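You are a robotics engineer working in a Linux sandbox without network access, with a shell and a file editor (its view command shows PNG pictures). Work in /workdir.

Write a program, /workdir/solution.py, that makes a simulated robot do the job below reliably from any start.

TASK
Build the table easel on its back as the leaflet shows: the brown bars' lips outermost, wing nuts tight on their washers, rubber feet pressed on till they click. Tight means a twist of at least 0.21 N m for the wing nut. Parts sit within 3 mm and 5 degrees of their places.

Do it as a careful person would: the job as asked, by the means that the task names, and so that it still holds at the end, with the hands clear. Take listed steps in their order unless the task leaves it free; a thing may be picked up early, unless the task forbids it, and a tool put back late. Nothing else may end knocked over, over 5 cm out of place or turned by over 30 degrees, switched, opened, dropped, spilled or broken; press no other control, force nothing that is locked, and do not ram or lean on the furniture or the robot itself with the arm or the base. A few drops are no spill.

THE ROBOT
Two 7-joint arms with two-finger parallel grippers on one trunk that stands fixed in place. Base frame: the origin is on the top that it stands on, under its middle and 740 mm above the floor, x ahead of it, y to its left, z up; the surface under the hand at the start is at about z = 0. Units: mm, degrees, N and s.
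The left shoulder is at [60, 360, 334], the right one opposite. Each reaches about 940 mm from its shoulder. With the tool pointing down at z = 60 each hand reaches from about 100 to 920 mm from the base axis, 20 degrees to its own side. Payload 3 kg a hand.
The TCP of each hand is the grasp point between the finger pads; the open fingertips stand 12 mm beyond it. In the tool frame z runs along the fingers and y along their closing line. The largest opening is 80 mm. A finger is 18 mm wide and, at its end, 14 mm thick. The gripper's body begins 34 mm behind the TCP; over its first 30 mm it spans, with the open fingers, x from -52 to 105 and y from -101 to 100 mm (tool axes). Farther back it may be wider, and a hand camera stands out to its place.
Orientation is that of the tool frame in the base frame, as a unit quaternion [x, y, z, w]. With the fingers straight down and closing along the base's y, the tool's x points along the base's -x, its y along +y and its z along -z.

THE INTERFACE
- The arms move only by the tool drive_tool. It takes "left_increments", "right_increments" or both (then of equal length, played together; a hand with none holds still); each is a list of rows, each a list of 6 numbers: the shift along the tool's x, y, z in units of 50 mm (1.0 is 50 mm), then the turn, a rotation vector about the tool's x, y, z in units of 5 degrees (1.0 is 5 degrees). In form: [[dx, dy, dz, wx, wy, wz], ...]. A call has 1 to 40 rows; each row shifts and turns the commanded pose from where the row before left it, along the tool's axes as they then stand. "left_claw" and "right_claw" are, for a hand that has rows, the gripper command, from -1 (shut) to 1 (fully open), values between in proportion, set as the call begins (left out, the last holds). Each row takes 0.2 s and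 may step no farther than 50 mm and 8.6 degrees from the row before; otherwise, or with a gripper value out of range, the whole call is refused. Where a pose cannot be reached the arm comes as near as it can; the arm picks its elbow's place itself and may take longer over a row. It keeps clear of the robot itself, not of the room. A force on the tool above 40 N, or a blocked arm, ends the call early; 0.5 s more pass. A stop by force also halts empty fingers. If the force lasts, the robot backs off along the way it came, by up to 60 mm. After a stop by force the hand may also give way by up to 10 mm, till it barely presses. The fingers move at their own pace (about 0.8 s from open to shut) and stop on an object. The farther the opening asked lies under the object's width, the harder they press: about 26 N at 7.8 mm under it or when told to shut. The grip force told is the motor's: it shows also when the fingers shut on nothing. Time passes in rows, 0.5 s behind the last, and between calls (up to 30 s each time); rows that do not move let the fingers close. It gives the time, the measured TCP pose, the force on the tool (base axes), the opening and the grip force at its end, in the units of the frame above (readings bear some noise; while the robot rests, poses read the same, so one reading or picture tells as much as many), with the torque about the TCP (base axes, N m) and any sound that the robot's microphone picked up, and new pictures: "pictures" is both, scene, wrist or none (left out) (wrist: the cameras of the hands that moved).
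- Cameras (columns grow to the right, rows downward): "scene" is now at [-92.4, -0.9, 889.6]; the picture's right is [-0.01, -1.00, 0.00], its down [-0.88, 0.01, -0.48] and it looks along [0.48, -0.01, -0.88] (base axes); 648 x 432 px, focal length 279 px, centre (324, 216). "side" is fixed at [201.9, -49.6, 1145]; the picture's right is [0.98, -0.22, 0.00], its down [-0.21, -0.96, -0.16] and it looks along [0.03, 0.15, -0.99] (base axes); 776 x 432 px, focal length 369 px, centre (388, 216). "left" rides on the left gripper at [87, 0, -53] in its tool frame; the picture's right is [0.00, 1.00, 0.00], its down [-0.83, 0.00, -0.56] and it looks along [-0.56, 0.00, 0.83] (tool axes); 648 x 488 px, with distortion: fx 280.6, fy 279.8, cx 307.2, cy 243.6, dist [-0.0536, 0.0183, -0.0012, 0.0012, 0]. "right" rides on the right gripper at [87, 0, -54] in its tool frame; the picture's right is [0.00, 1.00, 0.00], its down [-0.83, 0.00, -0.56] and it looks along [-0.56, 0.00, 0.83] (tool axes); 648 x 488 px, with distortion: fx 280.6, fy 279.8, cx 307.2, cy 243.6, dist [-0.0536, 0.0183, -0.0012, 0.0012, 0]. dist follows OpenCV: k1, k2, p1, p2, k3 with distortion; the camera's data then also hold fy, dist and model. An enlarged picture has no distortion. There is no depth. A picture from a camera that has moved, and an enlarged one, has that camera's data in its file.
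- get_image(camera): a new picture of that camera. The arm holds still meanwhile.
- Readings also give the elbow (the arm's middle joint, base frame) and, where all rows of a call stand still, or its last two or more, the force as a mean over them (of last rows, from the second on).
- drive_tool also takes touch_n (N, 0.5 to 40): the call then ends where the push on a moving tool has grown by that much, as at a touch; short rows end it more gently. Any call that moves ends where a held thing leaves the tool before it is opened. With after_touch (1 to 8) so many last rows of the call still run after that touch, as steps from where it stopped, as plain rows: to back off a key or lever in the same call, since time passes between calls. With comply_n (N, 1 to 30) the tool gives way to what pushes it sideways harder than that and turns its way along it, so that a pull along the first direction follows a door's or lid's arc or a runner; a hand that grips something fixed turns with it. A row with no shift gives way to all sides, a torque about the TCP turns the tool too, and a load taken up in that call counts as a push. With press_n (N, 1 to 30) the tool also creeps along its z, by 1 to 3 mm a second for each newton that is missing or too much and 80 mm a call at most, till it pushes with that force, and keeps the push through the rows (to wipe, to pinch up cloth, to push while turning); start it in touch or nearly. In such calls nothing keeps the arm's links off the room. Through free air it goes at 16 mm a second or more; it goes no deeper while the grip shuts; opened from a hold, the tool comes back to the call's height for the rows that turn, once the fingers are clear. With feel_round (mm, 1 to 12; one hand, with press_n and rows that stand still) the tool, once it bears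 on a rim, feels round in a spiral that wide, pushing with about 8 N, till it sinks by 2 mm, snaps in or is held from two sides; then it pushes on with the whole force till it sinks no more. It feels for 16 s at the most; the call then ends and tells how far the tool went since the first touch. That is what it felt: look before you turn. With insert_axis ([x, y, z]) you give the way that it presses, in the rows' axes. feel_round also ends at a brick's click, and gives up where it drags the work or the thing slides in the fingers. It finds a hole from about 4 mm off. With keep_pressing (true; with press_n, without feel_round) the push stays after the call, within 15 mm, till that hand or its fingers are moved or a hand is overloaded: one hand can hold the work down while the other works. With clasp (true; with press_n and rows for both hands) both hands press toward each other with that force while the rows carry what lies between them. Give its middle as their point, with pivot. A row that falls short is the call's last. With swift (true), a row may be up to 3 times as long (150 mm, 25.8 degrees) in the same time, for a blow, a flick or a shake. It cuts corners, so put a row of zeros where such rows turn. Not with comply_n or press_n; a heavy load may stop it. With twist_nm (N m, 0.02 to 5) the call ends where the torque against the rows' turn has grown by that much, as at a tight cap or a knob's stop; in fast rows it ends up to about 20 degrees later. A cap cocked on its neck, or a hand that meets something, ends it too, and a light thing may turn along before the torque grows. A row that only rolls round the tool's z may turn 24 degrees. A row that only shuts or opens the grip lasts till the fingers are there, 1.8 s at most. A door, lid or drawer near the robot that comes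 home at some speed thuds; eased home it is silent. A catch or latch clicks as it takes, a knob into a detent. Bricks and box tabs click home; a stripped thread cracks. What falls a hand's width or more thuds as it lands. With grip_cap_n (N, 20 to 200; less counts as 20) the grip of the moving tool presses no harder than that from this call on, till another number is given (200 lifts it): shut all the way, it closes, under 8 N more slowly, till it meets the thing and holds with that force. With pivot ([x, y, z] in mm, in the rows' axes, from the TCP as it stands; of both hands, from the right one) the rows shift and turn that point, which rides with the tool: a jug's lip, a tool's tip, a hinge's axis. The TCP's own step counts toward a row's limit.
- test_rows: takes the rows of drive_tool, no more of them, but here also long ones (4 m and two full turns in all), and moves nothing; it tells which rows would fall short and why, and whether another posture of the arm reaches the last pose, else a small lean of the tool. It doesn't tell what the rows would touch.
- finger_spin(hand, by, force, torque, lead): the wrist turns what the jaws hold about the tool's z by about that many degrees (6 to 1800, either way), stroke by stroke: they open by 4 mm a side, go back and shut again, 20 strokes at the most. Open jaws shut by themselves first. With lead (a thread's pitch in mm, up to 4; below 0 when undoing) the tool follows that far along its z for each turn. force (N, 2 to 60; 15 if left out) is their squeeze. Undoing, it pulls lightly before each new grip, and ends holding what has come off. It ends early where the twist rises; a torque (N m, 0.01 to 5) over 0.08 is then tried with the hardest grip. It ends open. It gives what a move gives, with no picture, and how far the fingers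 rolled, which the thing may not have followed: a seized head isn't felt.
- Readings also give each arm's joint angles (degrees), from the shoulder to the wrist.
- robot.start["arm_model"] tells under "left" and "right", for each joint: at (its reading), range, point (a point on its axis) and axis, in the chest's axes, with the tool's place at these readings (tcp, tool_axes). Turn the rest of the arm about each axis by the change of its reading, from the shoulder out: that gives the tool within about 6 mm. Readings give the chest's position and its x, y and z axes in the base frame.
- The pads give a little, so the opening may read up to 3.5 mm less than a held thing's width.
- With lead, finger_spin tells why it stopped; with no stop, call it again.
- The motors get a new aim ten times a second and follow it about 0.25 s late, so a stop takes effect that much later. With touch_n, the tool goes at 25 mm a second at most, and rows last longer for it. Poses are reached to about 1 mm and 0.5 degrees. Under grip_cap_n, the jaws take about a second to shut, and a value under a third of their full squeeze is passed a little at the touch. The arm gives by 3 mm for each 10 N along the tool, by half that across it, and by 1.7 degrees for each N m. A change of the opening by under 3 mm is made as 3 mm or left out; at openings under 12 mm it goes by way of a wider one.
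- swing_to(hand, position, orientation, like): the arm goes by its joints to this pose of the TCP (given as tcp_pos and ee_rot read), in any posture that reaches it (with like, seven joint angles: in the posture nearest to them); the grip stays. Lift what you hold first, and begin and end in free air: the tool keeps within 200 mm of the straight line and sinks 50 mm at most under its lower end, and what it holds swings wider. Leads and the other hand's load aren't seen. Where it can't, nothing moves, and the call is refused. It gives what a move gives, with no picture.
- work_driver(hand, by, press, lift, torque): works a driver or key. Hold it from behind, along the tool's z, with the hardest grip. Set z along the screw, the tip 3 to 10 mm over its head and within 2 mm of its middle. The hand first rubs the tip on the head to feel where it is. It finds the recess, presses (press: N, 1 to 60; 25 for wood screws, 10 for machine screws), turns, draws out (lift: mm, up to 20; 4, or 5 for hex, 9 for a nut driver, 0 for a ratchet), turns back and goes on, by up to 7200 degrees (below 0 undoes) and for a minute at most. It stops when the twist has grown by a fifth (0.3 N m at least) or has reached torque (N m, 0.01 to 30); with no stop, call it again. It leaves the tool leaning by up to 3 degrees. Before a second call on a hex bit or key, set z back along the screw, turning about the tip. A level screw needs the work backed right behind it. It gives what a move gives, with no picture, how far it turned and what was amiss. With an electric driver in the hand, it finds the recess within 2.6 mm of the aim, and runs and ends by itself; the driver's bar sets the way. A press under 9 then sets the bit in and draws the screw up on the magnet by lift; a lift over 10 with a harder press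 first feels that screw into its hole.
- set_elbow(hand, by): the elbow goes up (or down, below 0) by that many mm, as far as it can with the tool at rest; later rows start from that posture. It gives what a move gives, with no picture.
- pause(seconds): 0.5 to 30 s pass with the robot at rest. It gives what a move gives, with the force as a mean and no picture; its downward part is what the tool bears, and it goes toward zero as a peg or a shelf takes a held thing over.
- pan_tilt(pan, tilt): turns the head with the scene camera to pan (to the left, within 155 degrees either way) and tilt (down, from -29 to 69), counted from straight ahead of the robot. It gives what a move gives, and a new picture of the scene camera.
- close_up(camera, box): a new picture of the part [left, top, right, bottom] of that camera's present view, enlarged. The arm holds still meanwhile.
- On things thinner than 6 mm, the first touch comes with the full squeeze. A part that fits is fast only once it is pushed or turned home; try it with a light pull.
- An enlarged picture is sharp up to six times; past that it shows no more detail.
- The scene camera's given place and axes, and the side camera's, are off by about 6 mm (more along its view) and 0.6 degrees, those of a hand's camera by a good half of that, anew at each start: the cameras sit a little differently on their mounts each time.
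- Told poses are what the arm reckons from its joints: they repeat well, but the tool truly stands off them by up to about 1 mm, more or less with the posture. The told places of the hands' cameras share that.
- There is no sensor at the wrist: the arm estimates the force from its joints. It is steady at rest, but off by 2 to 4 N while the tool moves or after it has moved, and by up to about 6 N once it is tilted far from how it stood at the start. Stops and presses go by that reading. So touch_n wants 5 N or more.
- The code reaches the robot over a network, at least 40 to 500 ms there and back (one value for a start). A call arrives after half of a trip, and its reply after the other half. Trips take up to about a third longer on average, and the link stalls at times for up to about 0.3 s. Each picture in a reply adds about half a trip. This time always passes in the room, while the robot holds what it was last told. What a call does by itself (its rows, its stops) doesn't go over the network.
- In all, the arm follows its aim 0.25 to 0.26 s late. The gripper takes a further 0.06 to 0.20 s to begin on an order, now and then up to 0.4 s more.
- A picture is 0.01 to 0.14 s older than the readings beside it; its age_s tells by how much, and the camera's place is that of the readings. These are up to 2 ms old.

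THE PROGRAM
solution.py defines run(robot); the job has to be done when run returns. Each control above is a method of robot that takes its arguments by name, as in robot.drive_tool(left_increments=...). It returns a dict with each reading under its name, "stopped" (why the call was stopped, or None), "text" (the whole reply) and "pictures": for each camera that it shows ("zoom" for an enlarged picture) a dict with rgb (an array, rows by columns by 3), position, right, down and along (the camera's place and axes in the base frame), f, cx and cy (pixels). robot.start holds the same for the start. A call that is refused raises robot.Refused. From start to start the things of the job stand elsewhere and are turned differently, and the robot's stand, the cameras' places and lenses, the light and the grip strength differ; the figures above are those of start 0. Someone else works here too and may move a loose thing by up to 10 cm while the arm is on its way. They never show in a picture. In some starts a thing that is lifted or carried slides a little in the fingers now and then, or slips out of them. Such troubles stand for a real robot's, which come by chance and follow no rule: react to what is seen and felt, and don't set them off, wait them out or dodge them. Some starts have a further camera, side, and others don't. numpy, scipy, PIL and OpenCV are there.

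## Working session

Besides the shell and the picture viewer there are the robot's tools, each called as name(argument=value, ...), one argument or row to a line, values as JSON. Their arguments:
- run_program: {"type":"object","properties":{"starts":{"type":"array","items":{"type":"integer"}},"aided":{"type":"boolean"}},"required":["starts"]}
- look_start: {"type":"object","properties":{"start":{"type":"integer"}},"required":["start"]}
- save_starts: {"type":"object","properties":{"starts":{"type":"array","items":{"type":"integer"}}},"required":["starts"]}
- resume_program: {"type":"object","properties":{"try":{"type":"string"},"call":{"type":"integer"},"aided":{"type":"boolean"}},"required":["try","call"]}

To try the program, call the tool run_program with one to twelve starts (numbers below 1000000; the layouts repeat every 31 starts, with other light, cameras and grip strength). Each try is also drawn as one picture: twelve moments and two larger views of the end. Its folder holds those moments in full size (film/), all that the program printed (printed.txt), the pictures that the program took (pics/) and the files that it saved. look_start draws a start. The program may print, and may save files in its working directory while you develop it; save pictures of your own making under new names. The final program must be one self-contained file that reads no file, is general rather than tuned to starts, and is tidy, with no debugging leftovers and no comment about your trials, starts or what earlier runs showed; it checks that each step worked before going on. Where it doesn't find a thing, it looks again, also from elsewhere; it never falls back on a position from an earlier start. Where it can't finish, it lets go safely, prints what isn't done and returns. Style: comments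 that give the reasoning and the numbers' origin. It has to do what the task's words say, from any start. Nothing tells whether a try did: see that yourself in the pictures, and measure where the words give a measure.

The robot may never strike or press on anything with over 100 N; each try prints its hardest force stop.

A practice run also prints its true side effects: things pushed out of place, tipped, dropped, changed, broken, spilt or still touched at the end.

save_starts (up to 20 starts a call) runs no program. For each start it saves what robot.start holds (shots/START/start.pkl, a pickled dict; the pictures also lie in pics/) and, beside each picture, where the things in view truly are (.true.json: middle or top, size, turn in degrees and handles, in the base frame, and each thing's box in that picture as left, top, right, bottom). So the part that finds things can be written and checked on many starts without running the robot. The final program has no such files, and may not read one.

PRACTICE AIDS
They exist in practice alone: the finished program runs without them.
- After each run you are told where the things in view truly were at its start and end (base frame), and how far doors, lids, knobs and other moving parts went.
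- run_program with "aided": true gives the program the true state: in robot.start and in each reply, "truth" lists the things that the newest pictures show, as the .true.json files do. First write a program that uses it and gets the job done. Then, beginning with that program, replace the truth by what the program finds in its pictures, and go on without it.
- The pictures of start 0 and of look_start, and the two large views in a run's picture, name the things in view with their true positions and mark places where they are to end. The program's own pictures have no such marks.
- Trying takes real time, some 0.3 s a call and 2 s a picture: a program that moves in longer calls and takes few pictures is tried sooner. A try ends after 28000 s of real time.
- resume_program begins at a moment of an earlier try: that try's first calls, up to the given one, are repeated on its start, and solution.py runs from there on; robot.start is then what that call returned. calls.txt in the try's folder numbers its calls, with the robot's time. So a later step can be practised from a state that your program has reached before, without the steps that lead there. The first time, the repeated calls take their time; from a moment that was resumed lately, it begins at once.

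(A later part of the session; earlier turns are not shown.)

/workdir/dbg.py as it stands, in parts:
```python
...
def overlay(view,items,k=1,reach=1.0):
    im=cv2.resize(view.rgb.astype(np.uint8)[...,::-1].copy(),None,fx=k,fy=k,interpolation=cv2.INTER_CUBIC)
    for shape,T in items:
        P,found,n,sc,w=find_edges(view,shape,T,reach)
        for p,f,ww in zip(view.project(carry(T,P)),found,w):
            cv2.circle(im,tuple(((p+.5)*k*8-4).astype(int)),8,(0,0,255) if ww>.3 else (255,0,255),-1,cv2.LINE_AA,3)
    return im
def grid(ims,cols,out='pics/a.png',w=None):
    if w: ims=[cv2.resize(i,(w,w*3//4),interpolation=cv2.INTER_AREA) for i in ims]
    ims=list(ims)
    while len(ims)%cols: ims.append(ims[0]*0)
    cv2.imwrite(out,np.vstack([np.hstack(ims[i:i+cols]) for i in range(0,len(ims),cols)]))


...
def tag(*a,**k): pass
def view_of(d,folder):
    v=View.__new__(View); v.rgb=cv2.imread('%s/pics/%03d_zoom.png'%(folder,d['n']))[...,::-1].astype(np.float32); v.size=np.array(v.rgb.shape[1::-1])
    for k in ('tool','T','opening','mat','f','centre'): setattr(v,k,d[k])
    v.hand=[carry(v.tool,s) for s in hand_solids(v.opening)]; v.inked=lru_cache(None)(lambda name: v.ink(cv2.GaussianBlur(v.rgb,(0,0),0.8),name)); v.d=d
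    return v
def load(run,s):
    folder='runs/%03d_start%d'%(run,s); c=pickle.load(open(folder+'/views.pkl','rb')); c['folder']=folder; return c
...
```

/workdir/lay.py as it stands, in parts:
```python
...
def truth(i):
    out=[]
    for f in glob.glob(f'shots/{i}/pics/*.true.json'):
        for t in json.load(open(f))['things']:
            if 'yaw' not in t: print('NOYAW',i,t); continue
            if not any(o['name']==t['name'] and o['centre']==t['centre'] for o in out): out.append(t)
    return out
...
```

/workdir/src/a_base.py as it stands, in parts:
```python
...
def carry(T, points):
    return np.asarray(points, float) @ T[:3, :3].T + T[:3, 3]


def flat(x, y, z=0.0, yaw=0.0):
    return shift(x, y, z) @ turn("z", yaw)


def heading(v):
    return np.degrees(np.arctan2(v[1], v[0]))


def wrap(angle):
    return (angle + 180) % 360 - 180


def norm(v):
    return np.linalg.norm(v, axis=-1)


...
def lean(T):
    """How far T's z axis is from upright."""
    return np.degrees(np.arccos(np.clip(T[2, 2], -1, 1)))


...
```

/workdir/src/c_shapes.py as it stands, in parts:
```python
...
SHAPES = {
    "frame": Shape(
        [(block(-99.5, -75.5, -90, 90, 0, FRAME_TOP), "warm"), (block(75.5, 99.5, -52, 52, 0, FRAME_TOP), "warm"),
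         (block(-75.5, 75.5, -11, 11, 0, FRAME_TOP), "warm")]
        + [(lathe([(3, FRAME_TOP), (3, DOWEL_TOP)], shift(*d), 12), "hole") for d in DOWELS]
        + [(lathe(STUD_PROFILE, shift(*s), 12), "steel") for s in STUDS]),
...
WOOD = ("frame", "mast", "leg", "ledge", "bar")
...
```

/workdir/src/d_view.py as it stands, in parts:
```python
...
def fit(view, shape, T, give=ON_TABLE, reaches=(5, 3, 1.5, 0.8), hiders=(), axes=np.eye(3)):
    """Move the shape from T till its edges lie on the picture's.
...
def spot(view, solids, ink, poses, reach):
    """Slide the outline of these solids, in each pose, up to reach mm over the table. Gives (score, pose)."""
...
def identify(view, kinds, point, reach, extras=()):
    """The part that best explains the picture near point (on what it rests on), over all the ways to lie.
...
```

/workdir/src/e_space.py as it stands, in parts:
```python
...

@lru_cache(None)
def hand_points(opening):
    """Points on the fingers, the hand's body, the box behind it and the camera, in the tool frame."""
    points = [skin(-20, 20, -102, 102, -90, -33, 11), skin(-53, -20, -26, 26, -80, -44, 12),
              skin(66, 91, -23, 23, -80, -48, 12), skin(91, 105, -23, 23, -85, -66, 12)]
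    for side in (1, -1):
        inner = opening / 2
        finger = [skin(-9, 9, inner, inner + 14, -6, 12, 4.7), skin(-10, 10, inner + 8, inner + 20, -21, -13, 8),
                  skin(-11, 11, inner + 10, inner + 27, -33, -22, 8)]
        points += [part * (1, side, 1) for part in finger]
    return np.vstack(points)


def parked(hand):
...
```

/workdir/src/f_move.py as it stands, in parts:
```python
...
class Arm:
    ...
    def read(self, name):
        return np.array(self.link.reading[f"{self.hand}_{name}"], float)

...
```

```bash
cd /workdir && python - <<'E'
s=open('dbg.py').read()
s=s.replace("""v.rgb=cv2.imread('%s/pics/%03d_zoom.png'%(folder,d['n']))[...,::-1]""","""v.rgb=cv2.imread(pic_of(d,folder))[...,::-1]""")
s=s.replace("def view_of(d,folder):","""@lru_cache(None)
def pic_index(folder):
    calls=[l.split() for l in open(folder+'/calls.txt')]; ns=[int(c[0]) for c in calls if c[3]=='close_up']
    return dict(zip(ns,sorted(glob.glob(folder+'/pics/*_zoom.png'),key=lambda f:int(os.path.basename(f).split('_')[0]))))
def pic_of(d,folder):
    fs=[f for f in pic_index(folder).values() if abs((j:=json.load(open(f[:-3]+'json')))['f']-d['f'])<.11 and abs(j['cx']-.5-d['centre'][0])<.11 and abs(j['cy']-.5-d['centre'][1])<.11 and norm(j['position']-d['T'][:3,3])<9]
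    f=pic_index(folder).get(d['n'])
    return f if f in fs else fs[0]
KIND={'frame':'frame','leg':'leg','mast':'mast','ledge':'ledge','bar':'bar','washer':'washer','nut':'nut','foot':'foot','board':'board'}
def true_parts(s):
    import lay
    return [(t['name'].split()[-1],np.array(t['centre']),t['yaw'],t['tilt']) for t in lay.truth(s%31) if t['name'].split()[-1] in KIND]
def view_of(d,folder):""")
open('dbg.py','w').write(s)
E
cat > t.py <<'E'
from dbg import *
import sys
run=int(sys.argv[1])
for s in map(int,sys.argv[2:]):
    c=load(run,s); tr=true_parts(s); used=set(); print('==',s,open(c['folder']+'/log.txt').read().splitlines()[-1], [l.split()[-1] for l in open(c['folder']+'/log.txt') if 'calib' in l], [' '.join(l.split()[3:]) for l in open(c['folder']+'/log.txt') if 'tent' in l])
    if not c['extra']: print(open(c['folder']+'/log.txt').read()[-1500:]); continue
    errs=[]
    for kind,T in c['extra']['parts']:
        m=carry(T,SHAPES[kind].middle); d=[norm((t[1]-m)[:2]) if t[0]==kind else 1e9 for t in tr]; i=int(np.argmin(d))
        if d[i]>12: print('  EXTRA',kind,m,round(lean(T)))
        else:
            used.add(i); errs.append(round(d[i],1))
            if abs(tr[i][1][2]-m[2])>1.2 or (kind in('nut','foot') and abs(lean(T)-tr[i][3])>8): print('  POSE',kind,m,round(lean(T)),tr[i])
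            if kind in WOOD and abs(wrap(heading(T[:,0])-tr[i][2]))>5: print('  YAW',kind,heading(T[:,0]),tr[i][2])
    print('  errs',errs)
    for i,t in enumerate(tr):
        if i not in used: print('  MISSING',t)
E
python t.py 26 38 39 42 46 59 52; python t.py 25 5; grep -h clue runs/026*/log.txt | awk '{print $(NF-1), $NF}' | sort | awk '{a[$1]=a[$1]" "$2} END{for(k in a) print k, a[k]}'
```

```text
== 38 66 82 END cpu 8 ['1.0', '1.0'] ['0.97 [486. 156.] 4.0', '0.67 [430. 980.] 2.0']
  EXTRA foot [307.54 659.23   8.57] 87
  YAW ledge 92.2527521800274 -88.0
  POSE board [ 286.95 -169.32    4.5 ] 0 ('board', array([ 290., -170.,    9.]), -90.0, 0)
  EXTRA washer [238.98 -91.32  18.57] 0
  EXTRA washer [ 238.73 -195.55   18.57] 0
  errs [np.float64(0.3), np.float64(0.3), np.float64(0.1), np.float64(0.6), np.float64(0.3), np.float64(1.4), np.float64(0.8), np.float64(0.6), np.float64(0.2), np.float64(3.1), np.float64(3.4), np.float64(2.9), np.float64(4.2), np.float64(3.3), np.float64(3.3)]
== 39 63 76 END cpu 16 ['1.0', '0.953125'] ['1.0 [486. 92.] 0.0', '0.75 [430. 932.] 0.0', '0.6 [206. 872.] 0.0']
  EXTRA foot [306.64 609.33   8.57] 87
  EXTRA board [ 286.36 -271.78    4.5 ] 0
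  YAW ledge 91.6432196567897 -88.0
  errs [np.float64(0.9), np.float64(0.9), np.float64(1.2), np.float64(0.4), np.float64(1.0), np.float64(1.2), np.float64(2.6), np.float64(3.0), np.float64(2.6), np.float64(2.4), np.float64(2.7), np.float64(2.8), np.float64(1.9), np.float64(2.2), np.float64(2.7), np.float64(3.1)]
== 42 83 84 END cpu 24 ['0.9921875', '0.9921875'] ['0.93 [430. 384.] 0.0', '0.88 [ 482. -492.] 6.000000000000001', '0.51 [214. 460.] 0.0']
  EXTRA foot [305.95  60.03   8.57] 87
  EXTRA board [ 277.36 -784.69    4.5 ] 0
  YAW ledge 82.84085661277737 -97.0
  errs [np.float64(1.3), np.float64(0.9), np.float64(8.5), np.float64(1.2), np.float64(1.9), np.float64(2.1), np.float64(1.6), np.float64(1.6), np.float64(1.8), np.float64(1.9), np.float64(2.0), np.float64(1.3), np.float64(2.1), np.float64(1.4), np.float64(1.6), np.float64(2.3)]
== 46 65 75 END cpu 8 ['1.0', '0.9453125'] ['0.98 [482. 124.] 6.000000000000001', '0.67 [430. 980.] 0.0']
  EXTRA foot [299.2  658.67   8.57] 87
  EXTRA board [ 290.26 -169.84    4.5 ] 0
  YAW ledge 91.83962618478984 -88.0
  EXTRA washer [ 241.85 -248.1    18.57] 0
  EXTRA washer [ 242.26 -144.06   18.57] 0
  EXTRA washer [242.44 -91.65  18.57] 0
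  EXTRA washer [ 242.14 -196.08   18.57] 0
  errs [np.float64(0.5), np.float64(0.7), np.float64(1.3), np.float64(1.0), np.float64(0.6), np.float64(0.5), np.float64(0.8), np.float64(1.0), np.float64(0.4), np.float64(0.9), np.float64(0.9), np.float64(0.7)]
== 59 66 96 END cpu 8 ['0.9609375', '0.9765625'] ['0.97 [478. 56.] 4.0', '0.83 [430. 876.] 2.0', '0.59 [210. 820.] 0.0']
  EXTRA foot [299.94 559.18   8.57] 87
  EXTRA board [ 290.94 -270.84    4.5 ] 0
  YAW ledge 97.46572311927575 -82.0
  errs [np.float64(0.7), np.float64(1.0), np.float64(0.4), np.float64(0.7), np.float64(0.5), np.float64(1.0), np.float64(0.3), np.float64(1.2), np.float64(1.5), np.float64(0.7), np.float64(0.7), np.float64(1.0), np.float64(1.1), np.float64(1.1), np.float64(0.6), np.float64(0.9)]
== 52 86 115 END cpu 25 ['1.0', '0.8984375'] ['0.97 [ 450. -232.] -4.0', '0.86 [430. 584.] 0.0', '0.59 [214. 656.] 0.0']
  EXTRA foot [306.68 259.72   8.57] 87
  EXTRA board [ 313.6  -571.36    4.5 ] 0
  EXTRA bar [  80.85 -552.76   12.  ] 0
  errs [np.float64(0.3), np.float64(0.9), np.float64(1.0), np.float64(0.6), np.float64(4.5), np.float64(4.4), np.float64(4.6), np.float64(5.1), np.float64(3.9), np.float64(3.9), np.float64(3.5), np.float64(5.5), np.float64(4.7), np.float64(3.5), np.float64(3.5)]
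  MISSING ('ledge', array([  73., -518.,   16.]), 108.0, 0)
== 5 69 78 END cpu 8 ['0.90625', '0.9453125'] ['0.98 [482. 52.] -2.0', '0.84 [430. 880.] 0.0', '0.61 [210. 820.] 0.0']
  EXTRA foot [298.87 558.23   8.57] 87
  POSE foot [ 370.52 -158.27   10.  ] 0 ('foot', array([ 371., -153.,   19.]), 23.0, 0)
  EXTRA board [ 315.84 -210.57    4.5 ] 0
  YAW ledge 98.50727369220152 -82.0
  errs [np.float64(1.5), np.float64(1.5), np.float64(1.3), np.float64(1.1), np.float64(1.6), np.float64(2.1), np.float64(1.7), np.float64(5.3), np.float64(2.7), np.float64(1.5), np.float64(2.1), np.float64(1.9), np.float64(1.9), np.float64(1.4), np.float64(1.9), np.float64(2.4)]
ledge  0.85 0.9 0.91 0.91 0.92
washer  0.26 0.69 0.7 0.71 0.72 0.74 0.74 0.75 0.75 0.76 0.77 0.78 0.79 0.8 0.81 0.81 0.81 0.82 0.82 0.82 0.83 0.83 0.84 0.84 0.85
nut  0.33 0.33 0.33 0.33 0.34 0.34 0.34 0.35 0.35 0.35 0.35 0.35 0.37 0.37 0.39 0.4 0.4 0.41 0.62 0.72 0.8 0.81 0.82 0.84 0.85 0.86 0.86 0.86 0.86 0.87 0.88 0.88 0.88 0.88 0.88 0.88 0.88 0.89 0.9 0.91 0.91 0.91
leg  0.63 0.87 0.88 0.88 0.9 0.9 0.91 0.92 0.92 0.92 0.92 0.92 0.93
board  0.71 0.82 0.82 0.83 0.95 0.96
None  0 0 0 0 0 0 0 0 0 0 0 0 0 0 0 0 0 0 0 0 0 0 0 0 0 0 0 0 0 0 0 0 0 0 0 0 0 0 0 0 0 0
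foot  0.55 0.64 0.66 0.66 0.7 0.71 0.71 0.85 0.91 0.94 0.94 0.94 0.94 0.95 0.96 0.96 0.96 0.96 0.96
frame  0.85 0.86 0.86 0.87 0.87 0.89
mast  0.8 0.81 0.89 0.9 0.9 0.92
bar  0.54 0.68 0.92 0.93 0.93 0.94 0.95 0.96
```

```bash
cd /workdir && cat > t2.py <<'E'
from dbg import *
ims=[]
for s,pt in ((52,(73,-518)),(42,(442,-206)),(42,(464,-33)),(39,(295,-380)),(38,(378,-184)),(59,(300,559))):
    c=load(26,s)
    ds=[d for d in c['views'] if d['name']=='clue' and norm(d['point'][:2]-pt)<(60 if s in(52,42) else 12)]
    for d in ds[:2 if s==52 else 1]:
        v=view_of(d,c['folder']); seen=identify(v,d['kinds'],d['point'],d['reach']); print(s,d['kinds'],d['point'],d['reach'],seen.kind,seen.score,lean(seen.T) if seen.kind else '')
        ims.append(overlay(v,[(SHAPES[seen.kind],seen.T)] if seen.kind else []))
c=load(26,52); ims.append(overlay(view_of([d for d in c['views'] if d['name']=='station'][-2],c['folder']),[]))
grid(ims,3,w=480)
E
python t2.py
```

```text
52 ['mast', 'leg', 'ledge', 'bar'] [  69.52 -523.29    0.  ] 51.055450439453125 bar 0.67863 0.0
52 ['bar', 'nut'] [  55.64 -468.04    0.  ] 23.425408363342285 bar 0.53603524 0.0
42 ['frame', 'mast', 'leg', 'ledge', 'bar'] [ 412.21 -200.37    0.  ] 62.27320861816406 leg 0.634227 0.0
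42 ['frame', 'mast', 'leg', 'ledge'] [462.58 -26.62   0.  ] 78.49712371826172 mast 0.81292504 8.537736462515939e-07
39 ['nut'] [ 295.45 -382.73    0.  ] 13.386574745178223 nut 0.61922026 47.0Traceback (most recent call last):
  File "/workdir/t2.py", line 7, in <module>
    v=view_of(d,c['folder']); seen=identify(v,d['kinds'],d['point'],d['reach']); print(s,d['kinds'],d['point'],d['reach'],seen.kind,seen.score,lean(seen.T) if seen.kind else '')
  File "/workdir/dbg.py", line 35, in view_of
    v=View.__new__(View); v.rgb=cv2.imread(pic_of(d,folder))[...,::-1].astype(np.float32); v.size=np.array(v.rgb.shape[1::-1])
                                           ~~~~~~^^^^^^^^^^
  File "/workdir/dbg.py", line 29, in pic_of
    return f if f in fs else fs[0]
                             ~~^^^
IndexError: list index out of range
```

View /workdir/pics/a.png

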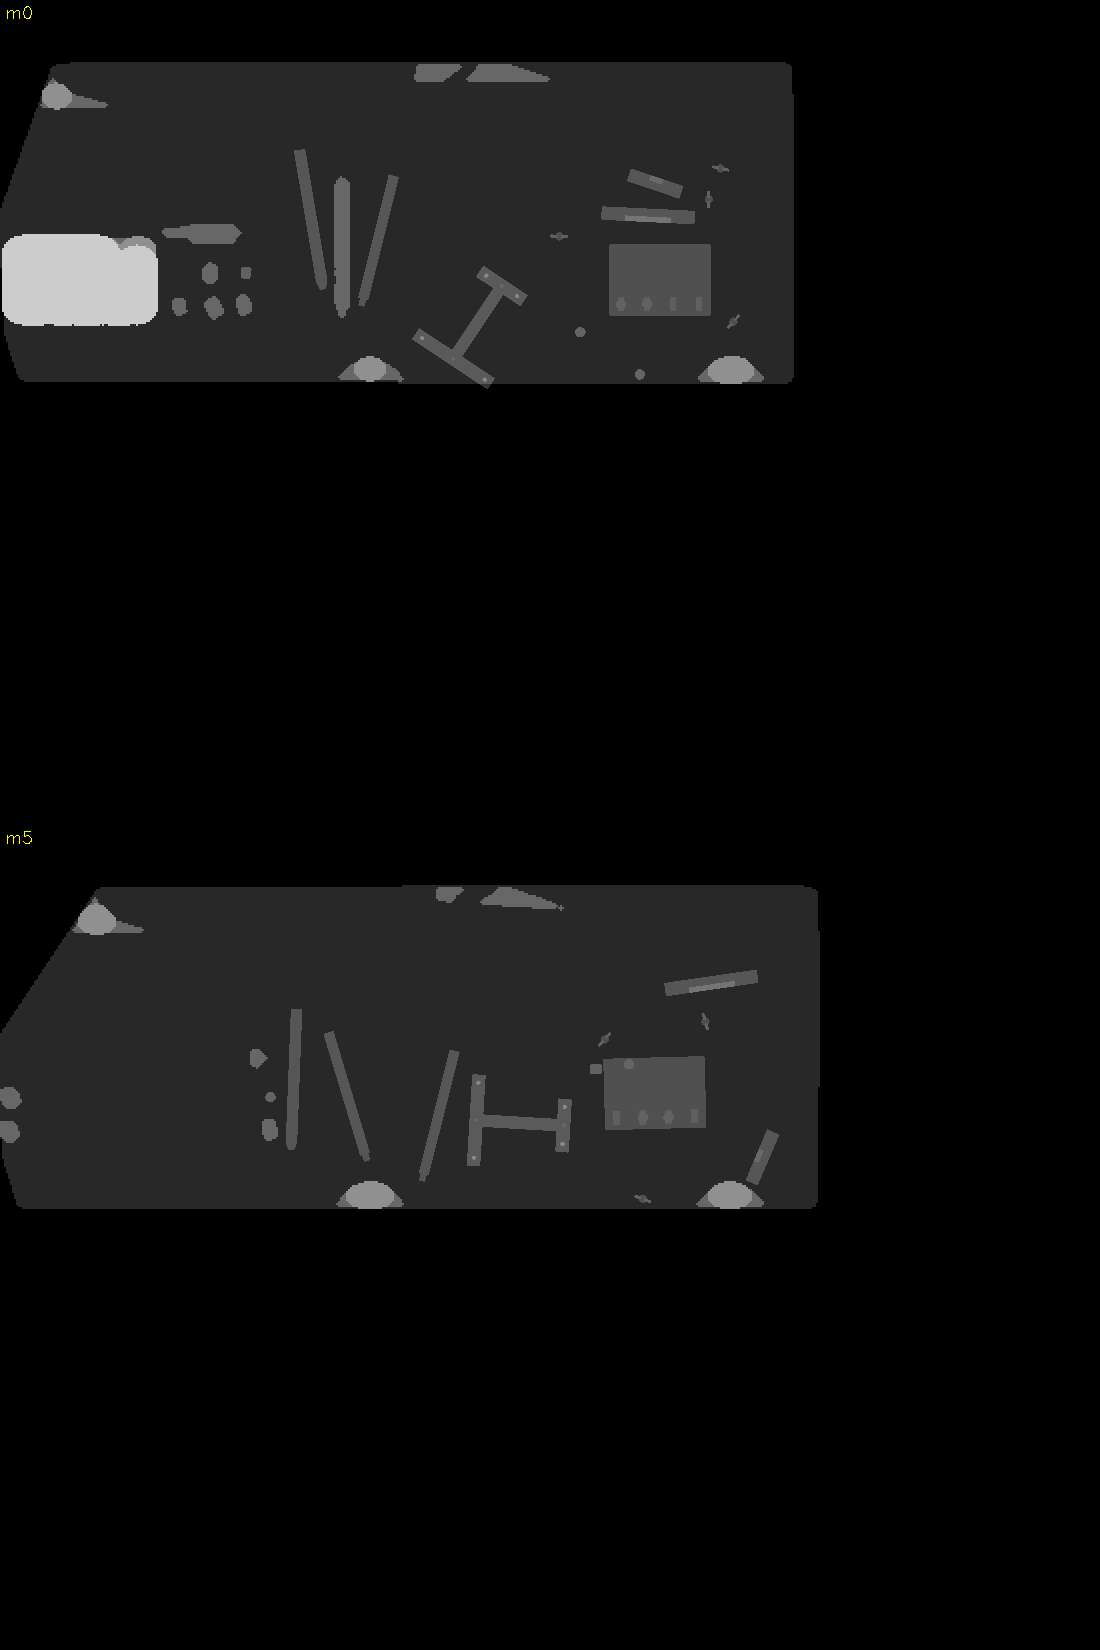

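```bash
cd /workdir && ls runs/026_start38/pics/*zoom.png | wc -l; grep -c close_up runs/026_start38/calls.txt; ls runs/026_start52/pics/*zoom.png | wc -l; grep -c close_up runs/026_start52/calls.txt; grep "clue" runs/026_start38/log.txt | grep "nut"; ls runs/026_start38/pics/*zoom.png | tail -3
```

```text
34
34
51
51
15 12 clue warm [239.74 719.19   0.  ] 15 nut 0.35
31 34 clue warm [111.67 -91.27   0.  ] 15 nut 0.88
32 34 clue warm [103.76  15.31   0.  ] 15 nut 0.9
46 56 clue warm [ 377.92 -183.35    0.  ] 16 nut 0.88
47 56 clue warm [ 159.76 -204.42    0.  ] 16 nut 0.88
runs/026_start38/pics/059_zoom.png
runs/026_start38/pics/061_zoom.png
runs/026_start38/pics/064_zoom.png
```

```bash
cd /workdir && python - <<'E'
s=open('dbg.py').read()
a=s.index("    fs=[f for f in pic_index"); b=s.index("KIND=")
s=s[:a]+"    return pic_index(folder)[d['n']]\n"+s[b:]
open('dbg.py','w').write(s)
E
python t2.py
```

```text
52 ['mast', 'leg', 'ledge', 'bar'] [  69.52 -523.29    0.  ] 51.055450439453125 bar 0.67863 0.0
52 ['bar', 'nut'] [  55.64 -468.04    0.  ] 23.425408363342285 bar 0.53603524 0.0
42 ['frame', 'mast', 'leg', 'ledge', 'bar'] [ 412.21 -200.37    0.  ] 62.27320861816406 leg 0.634227 0.0
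42 ['frame', 'mast', 'leg', 'ledge'] [462.58 -26.62   0.  ] 78.49712371826172 mast 0.81292504 8.537736462515939e-07
39 ['nut'] [ 295.45 -382.73    0.  ] 13.386574745178223 nut 0.61922026 47.0
38 ['nut'] [ 377.92 -183.35    0.  ] 15.96972942352295 nut 0.8812647 114.00000000000001
59 ['foot'] [304.04 559.13   0.  ] 13.816224575042725 foot 0.70595396 87.0
```

View /workdir/pics/a.png

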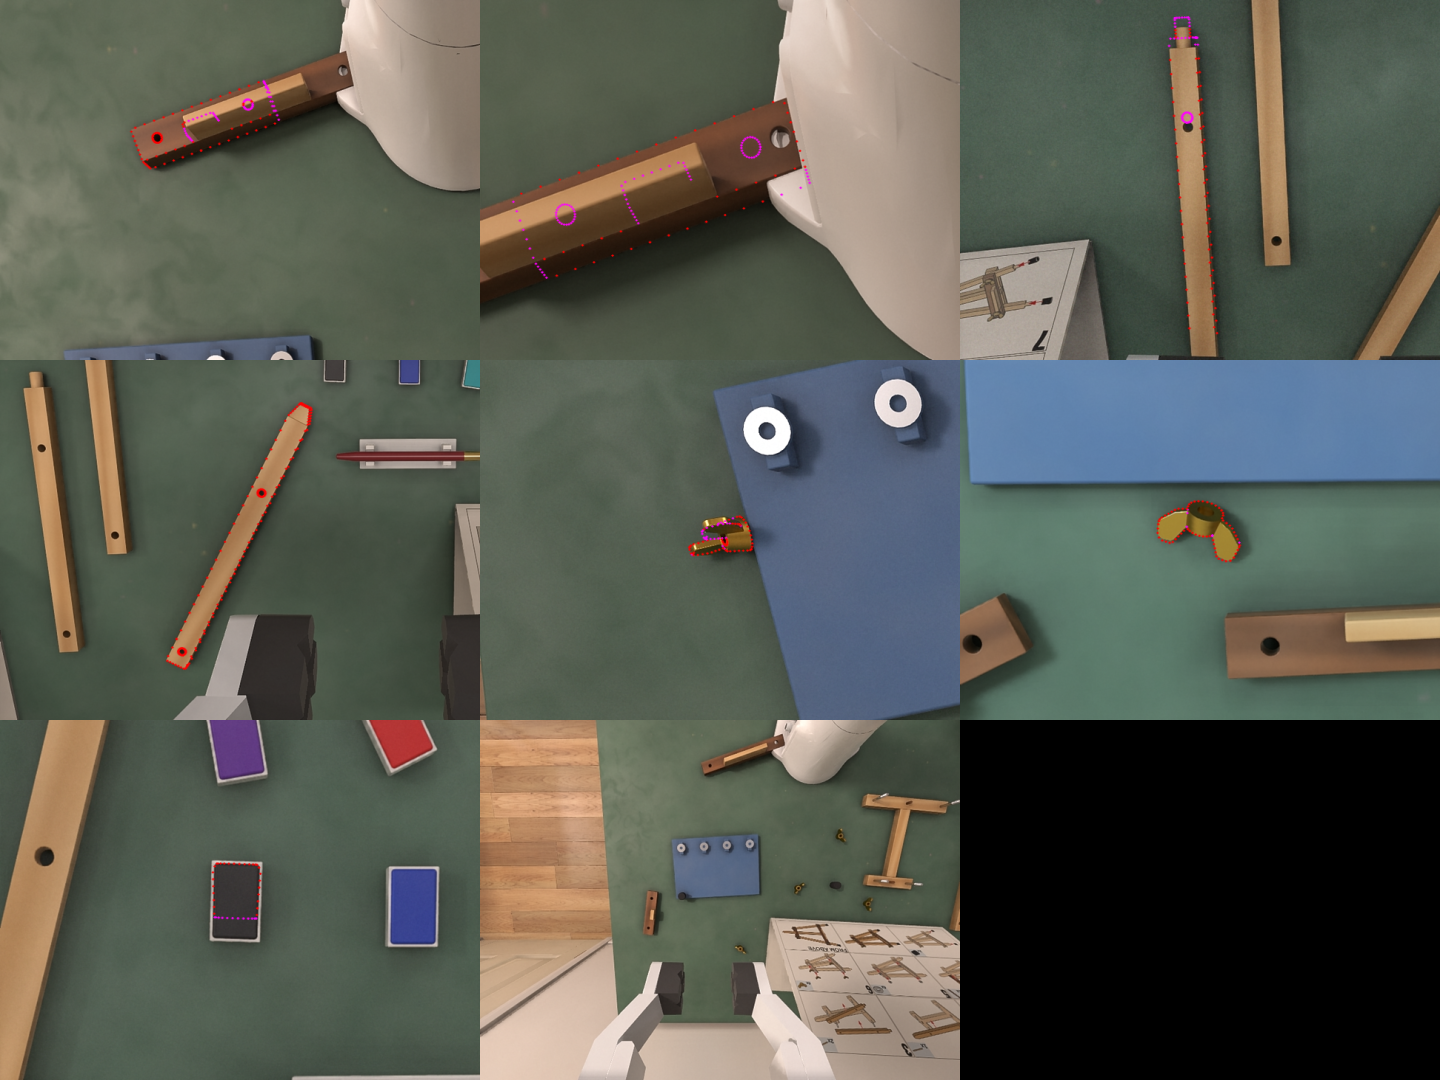

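```bash
cd /workdir && cat ex/sk.py | cut -c1-260; echo ------; cat ex/p7.py | cut -c1-260
```

```text
def leg_place(side):
    a,b=(STUDS[0],STUDS[2]) if side>0 else (STUDS[1],STUDS[3])
    return flat(*(a+b)/2,14,heading(b-a))
PLACES={'mast':flat(0,0,14),'leg+':leg_place(1),'leg-':leg_place(-1),'ledge':flat(-87.5,0,26,90),'bar':flat(87.5,0,26,-90)}
def settle(x,h,T,tol=.25):
    for i in range(4):
        e=T[:3,3]-x.pose(h)[:3,3]; e[2]=0
        if norm(e)<tol: break
        x.go(h,shift(*(.6*e))@x.aim[h])
def solids(shape,T): return [carry(T,s) for s in shape.solids]
def stick(x,h,kind,T0,place,F,G,built,flip=False,shapes=None):
    sh=SHAPES[kind]
    yaw=heading((T0@G)[:,0])
    x.swing(h,x.eye(carry(T0,(0,0,6)),yaw,260,15)); x.grip(h,40)
    v=x.view(h,carry(T0,sh.middle),sh.radius*1.2,FIX[h],kind)
    best=(None,0)
    for T1 in [T0@turn('z',a) for a in (0,-2.5,2.5)]+([T0@turn('z',180)] if flip else []):
        T,s=fit(v,sh,T1,reaches=(8,5,3,1.5,.8))
        if s>best[1]: best=(T,s)
    T,s=best; x.log('part',T[:3,3],heading(T[:,0]),s)
    if T[:3,0]@T0[:3,0]<0: G=turn('z',180)@G
    x.go(h,raised(T@G,50)); x.go(h,T@G,step=12); x.grip(h,0)
    held=inv(x.pose(h))@T
    x.up(h,90,step=20)
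    tool=F@place@inv(held); top=(DOWEL_TOP if kind=='mast' else STUD_TOP)-place[2,3]
    x.swing(h,raised(tool,75))
    x.go(h,raised(tool,top+25))
    v=x.view(h,carry(x.pose(h),(30,0,0)),300,FIX[h],kind+' hover',mat=v.mat)
    T,s=fit(v,sh,x.pose(h)@held,give=np.array([10,3,1,1,1,2.]),reaches=(3,1.5,.8,.5),axes=(x.pose(h)@held)[:3,:3])
    x.log('in hand',untwist(inv(x.pose(h)@held)@T),s); held=inv(x.pose(h))@T
    F2,s=fit(v,SHAPES['frame'],F,give=np.array([10,10,1,0,0,3.]),reaches=(3,1.5,.8),hiders=solids(sh,T)+built)
    x.log('frame',untwist(inv(F)@F2),s)
    x.pics[-1]['items']=[(kind,T),('frame',F2)]
    tool=F2@place@inv(held)
    x.go(h,raised(tool,top+2.5),step=10); settle(x,h,tool)
    x.go(h,raised(x.aim[h],-top-2.5-4),step=3,touch_n=6)
    x.log('left to go',x.pose(h)[2,3]-tool[2,3])
    x.aim[h]=x.pose(h)
    x.grip(h,x.last[h+'_opening']+14); x.up(h,80)
    v=x.view(h,carry(F,place[:3,3]),300,FIX[h],kind+' done',mat=v.mat)
    built+=solids(sh,F@place)
    return F2@shift(z=-F2[2,3])
def above(P,yaw,height):
    T=down((0,0,0),yaw); return shift(*(np.array(P)+(0,0,height)))@T@shift(-75,0,53.5)
def small(x,h,kind,T0,yaw,G,stud,syaw,off=(0,0)):
    sh=SHAPES[kind]
    x.swing(h,above(T0[:3,3],yaw,130)); x.grip(h,32 if kind=='washer' else 46)
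    v=x.view(h,T0[:3,3],25,FIX[h],kind+' above',mat=MAT[h])
    T,s=fit(v,sh,T0,give=np.array([10,10,0,0,0,0 if kind=='washer' else 10.]),reaches=(3,2,1,.6)); x.log('part',T[:3,3],heading(T[:,0]),s); x.pics[-1]['items']=[(kind,T)]
    if kind=='washer': T=flat(*T[:3,3],yaw)
    x.go(h,raised(T@G,25)); x.view(h,T0[:3,3],35,FIX[h],kind+' near',mat=MAT[h]); x.pics[-1]['items']=[(kind,T)]
    x.go(h,T@G,step=8); x.grip(h,0); held=inv(x.pose(h))@T; held[1,3]=0
    x.up(h,70,step=20)
    x.swing(h,above(stud,syaw,110))
    v=x.view(h,stud,20,FIX[h],'stud above',mat=MAT[h])
    S,s=fit(v,SHAPES['stud'],shift(*stud[:2]),give=np.array([10,10,0,0,0,0.]),reaches=(3,2,1,.6)); x.log('stud',S[:3,3],s); x.pics[-1]['items']=[('stud',S)]
    tool=shift(*S[:2,3],50)@turn('z',syaw-heading(G[:,0]))@inv(held)
    x.go(h,raised(tool,20))
    v=x.view(h,carry(x.pose(h),(0,0,18)),32,FIX[h],kind+' hover',mat=MAT[h])
    P=x.pose(h)@held
    T,s=fit(v,sh,P,give=np.array([3,3,1,5,5,0 if kind=='washer' else 5.]),reaches=(2,1,.6),axes=x.pose(h)[:3,:3]); x.log('in hand',held[:3,3],untwist(inv(P)@T),(inv(x.pose(h))@T)[:3,3],s)
    S2,s=fit(v,SHAPES['stud'],S,give=np.array([10,10,0,0,0,0.]),reaches=(2,1,.6),hiders=solids(sh,T)); x.log('stud side',S2[:3,3],s); x.pics[-1]['items']=[('stud',S2),(kind,T)]
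    tool=shift(*off)@tool
    x.go(h,raised(tool,2.5),step=8)
    x.go(h,raised(tool,-13),step=2,touch_n=5); x.log('depth',tool[2,3]-x.pose(h)[2,3])
    x.aim[h]=x.pose(h)
    x.view(h,carry(x.pose(h),(0,0,8)),32,FIX[h],kind+' on',mat=MAT[h])
    return tool
MAT={'right':np.array([-.3,-.08,4.6]),'left':np.array([-.3,-.08,4.6])}
------
NOX=np.zeros((0,4))
def gaps(h,q,qo):
    a,r=arm_balls(link_frames(h,q),NOX); b,rb=arm_balls(link_frames(OTHER[h],qo),NOX)
    far=BALL_LINK>=4; near=BALL_LINK<=1; hand=BALL_LINK>=6
    own=np.minimum(gap(a[:,far],r[far],a[:,near],r[near]),gap(a[:,hand],r[hand],a[:,BALL_LINK==2],r[BALL_LINK==2]))
    mov=BALL_LINK>=2
    return np.c_[own,gap(a[:,mov],r[mov],FIXED[None,:,:3],FIXED[:,3]),gap(a,r,b,rb),(a[:,mov,2]-r[mov]).min(1)]
def tent(h,q):
    a,r=arm_balls(link_frames(h,q),NOX)
    return ((a[...,0]+r>470)&(a[...,1]+r>-150)&(a[...,1]-r<300)&(a[...,2]-r<280)).any(1)|(a[...,0]+r>720).any(1)
def main(x):
    rng=np.random.default_rng(int(abs(x.last['right_tcp_pos'][0])*10)); h='right'; data=[]
    x.up('left',100); x.up('right',60)
    for i in range(170):
        if i%34==0:
            x.swing(h,down((350,-550,350),160)); x.aim[h]=x.pose(h)
            x.swing('left',down([(300,620,400),(300,620,400),(300,620,400),(380,300,350),(330,150,250)][i//34],180)); x.aim['left']=x.pose('left')
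        qo=x.q('left'); q0=x.q(h)
        while True:
            r=rng.choice([rng.uniform(130,280),rng.uniform(280,650)]); a=rng.uniform(-90,100)
            T=down((60+r*np.cos(np.radians(a)),-360+r*np.sin(np.radians(a)),rng.uniform(130,260)),rng.uniform(-180,180),rng.choice([0,0,0,20,45,-30]))
            q=solve_arm(h,T)
            if not len(q): continue
            ok=(gaps(h,q,qo).min(1)>10)&~tent(h,q)
            if not ok.any(): continue
            q=q[ok]; c=awkwardness(q); q=q[c.argmin()]
            if c.min()>5: continue
            path=q0+np.linspace(0,1,20)[:,None]*(q-q0)
            if tent(h,path).any(): continue
            break
        d=dict(q0=q0,q=q,qo=qo,T=T,T0=x.pose(h),t0=x.last['t'],g=gaps(h,path,qo).min(0))
        if rng.random()<.6:
            d['how']='swing'
            try:
                x.last=x.r.swing_to(hand=h,position=T[:3,3].tolist(),orientation=Rotation.from_matrix(T[:3,:3]).as_quat().tolist(),like=((q-ZERO)*SIGN[h]).tolist()); d['said']=str(x.extra())
            except x.r.Refused as e: d['said']='REFUSED '+str(e)
        else:
            d['how']='line'; x.aim[h]=x.pose(h); rows=x.rows(h,T,40,8)
            t=x.r.test_rows(right_increments=rows); d['test']=t['text']
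            if 'short' in t['text'] or len(rows)>40: d['said']='skip'
            else: x.last=x.r.drive_tool(right_increments=rows); d['said']=str(x.extra())
        d.update(q1=x.q(h),T1=x.pose(h),t1=x.last['t']); data.append(d); x.aim[h]=x.pose(h)
        pickle.dump(data,open('moves.pkl','wb'))
```

```bash
cd /workdir && cat > t2.py <<'E'
import dbg
from dbg import *
dbg.LEVEL=2
c=load(26,52)
d=[d for d in c['views'] if d['name']=='clue' and norm(d['point'][:2]-(73,-518))<60][0]
v=view_of(d,c['folder']); seen=identify(v,d['kinds'],d['point'],d['reach'])
T=flat(73,-518,0,-72); print(fit(v,SHAPES['ledge'],T))
print(max(spot(v,SHAPES['ledge'].solids,'warm',[flat(*d['point'],y) for y in range(0,360,3)],50),key=lambda f:f[0]))
E
python t2.py
```

```text
   try mast 0 0.56 0.32
   try mast 0 0.55 0.32
   try leg 0 0.56 0.25
   try leg 0 0.57 0.21
   try ledge 0 0.83 0.38
   try ledge 0 0.69 0.31
   try bar 0 0.82 0.53
   try bar 0 0.78 0.54
(array([[   0.28,    0.96,    0.  ,   71.5 ],
       [  -0.96,    0.28,    0.  , -515.94],
       [   0.  ,    0.  ,    1.  ,    0.  ],
       [   0.  ,    0.  ,    0.  ,    1.  ]]), 0.37223280005084003)
(np.float32(0.8347076), array([[   0.31,    0.95,    0.  ,   71.88],
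       [  -0.95,    0.31,    0.  , -525.65],
       [   0.  ,    0.  ,    1.  ,    0.  ],
       [   0.  ,    0.  ,    0.  ,    1.  ]]))
```

```bash
cd /workdir && cat > t2.py <<'E'
import dbg
from dbg import *
c=load(26,52)
d=[d for d in c['views'] if d['name']=='clue' and norm(d['point'][:2]-(73,-518))<60][0]
v=view_of(d,c['folder'])
T=flat(73,-518,0,-72); T1,s=fit(v,SHAPES['ledge'],T); print(T1[:3,3],s)
T2,s=fit(v,SHAPES['ledge'],T,give=np.array([30,30,10,10,10,30.]),reaches=(8,5,3,1.5,.8)); print(T2,s)
T3,s=fit(v,SHAPES['ledge'],flat(71,-523,0,-72)); print(T3[:3,3],s)
grid([overlay(v,[(SHAPES['ledge'],T)],k=2)[150:510,300:1020] for T in (T1,T2,T3)],1)
import lay; print([t for t in lay.truth(21) if 'ledge' in t['name']])
E
python t2.py
```

```text
[  71.5  -515.94    0.  ] 0.37223280005084003
[[   0.28    0.96    0.02   74.36]
 [  -0.96    0.28   -0.04 -512.29]
 [  -0.04   -0.01    1.      9.99]
 [   0.      0.      0.      1.  ]] 0.6786284649055184
[  71.23 -523.1     0.  ] 0.38100336470701246
[{'name': 'canvas ledge', 'centre': [73.0, -518.0, 16.0], 'size': [184.0, 24.0, 32.0], 'yaw': 108.0, 'tilt': 0, 'foot_top_z': [0.0, 32.0], 'box': [307, 344, 412, 382]}]
```

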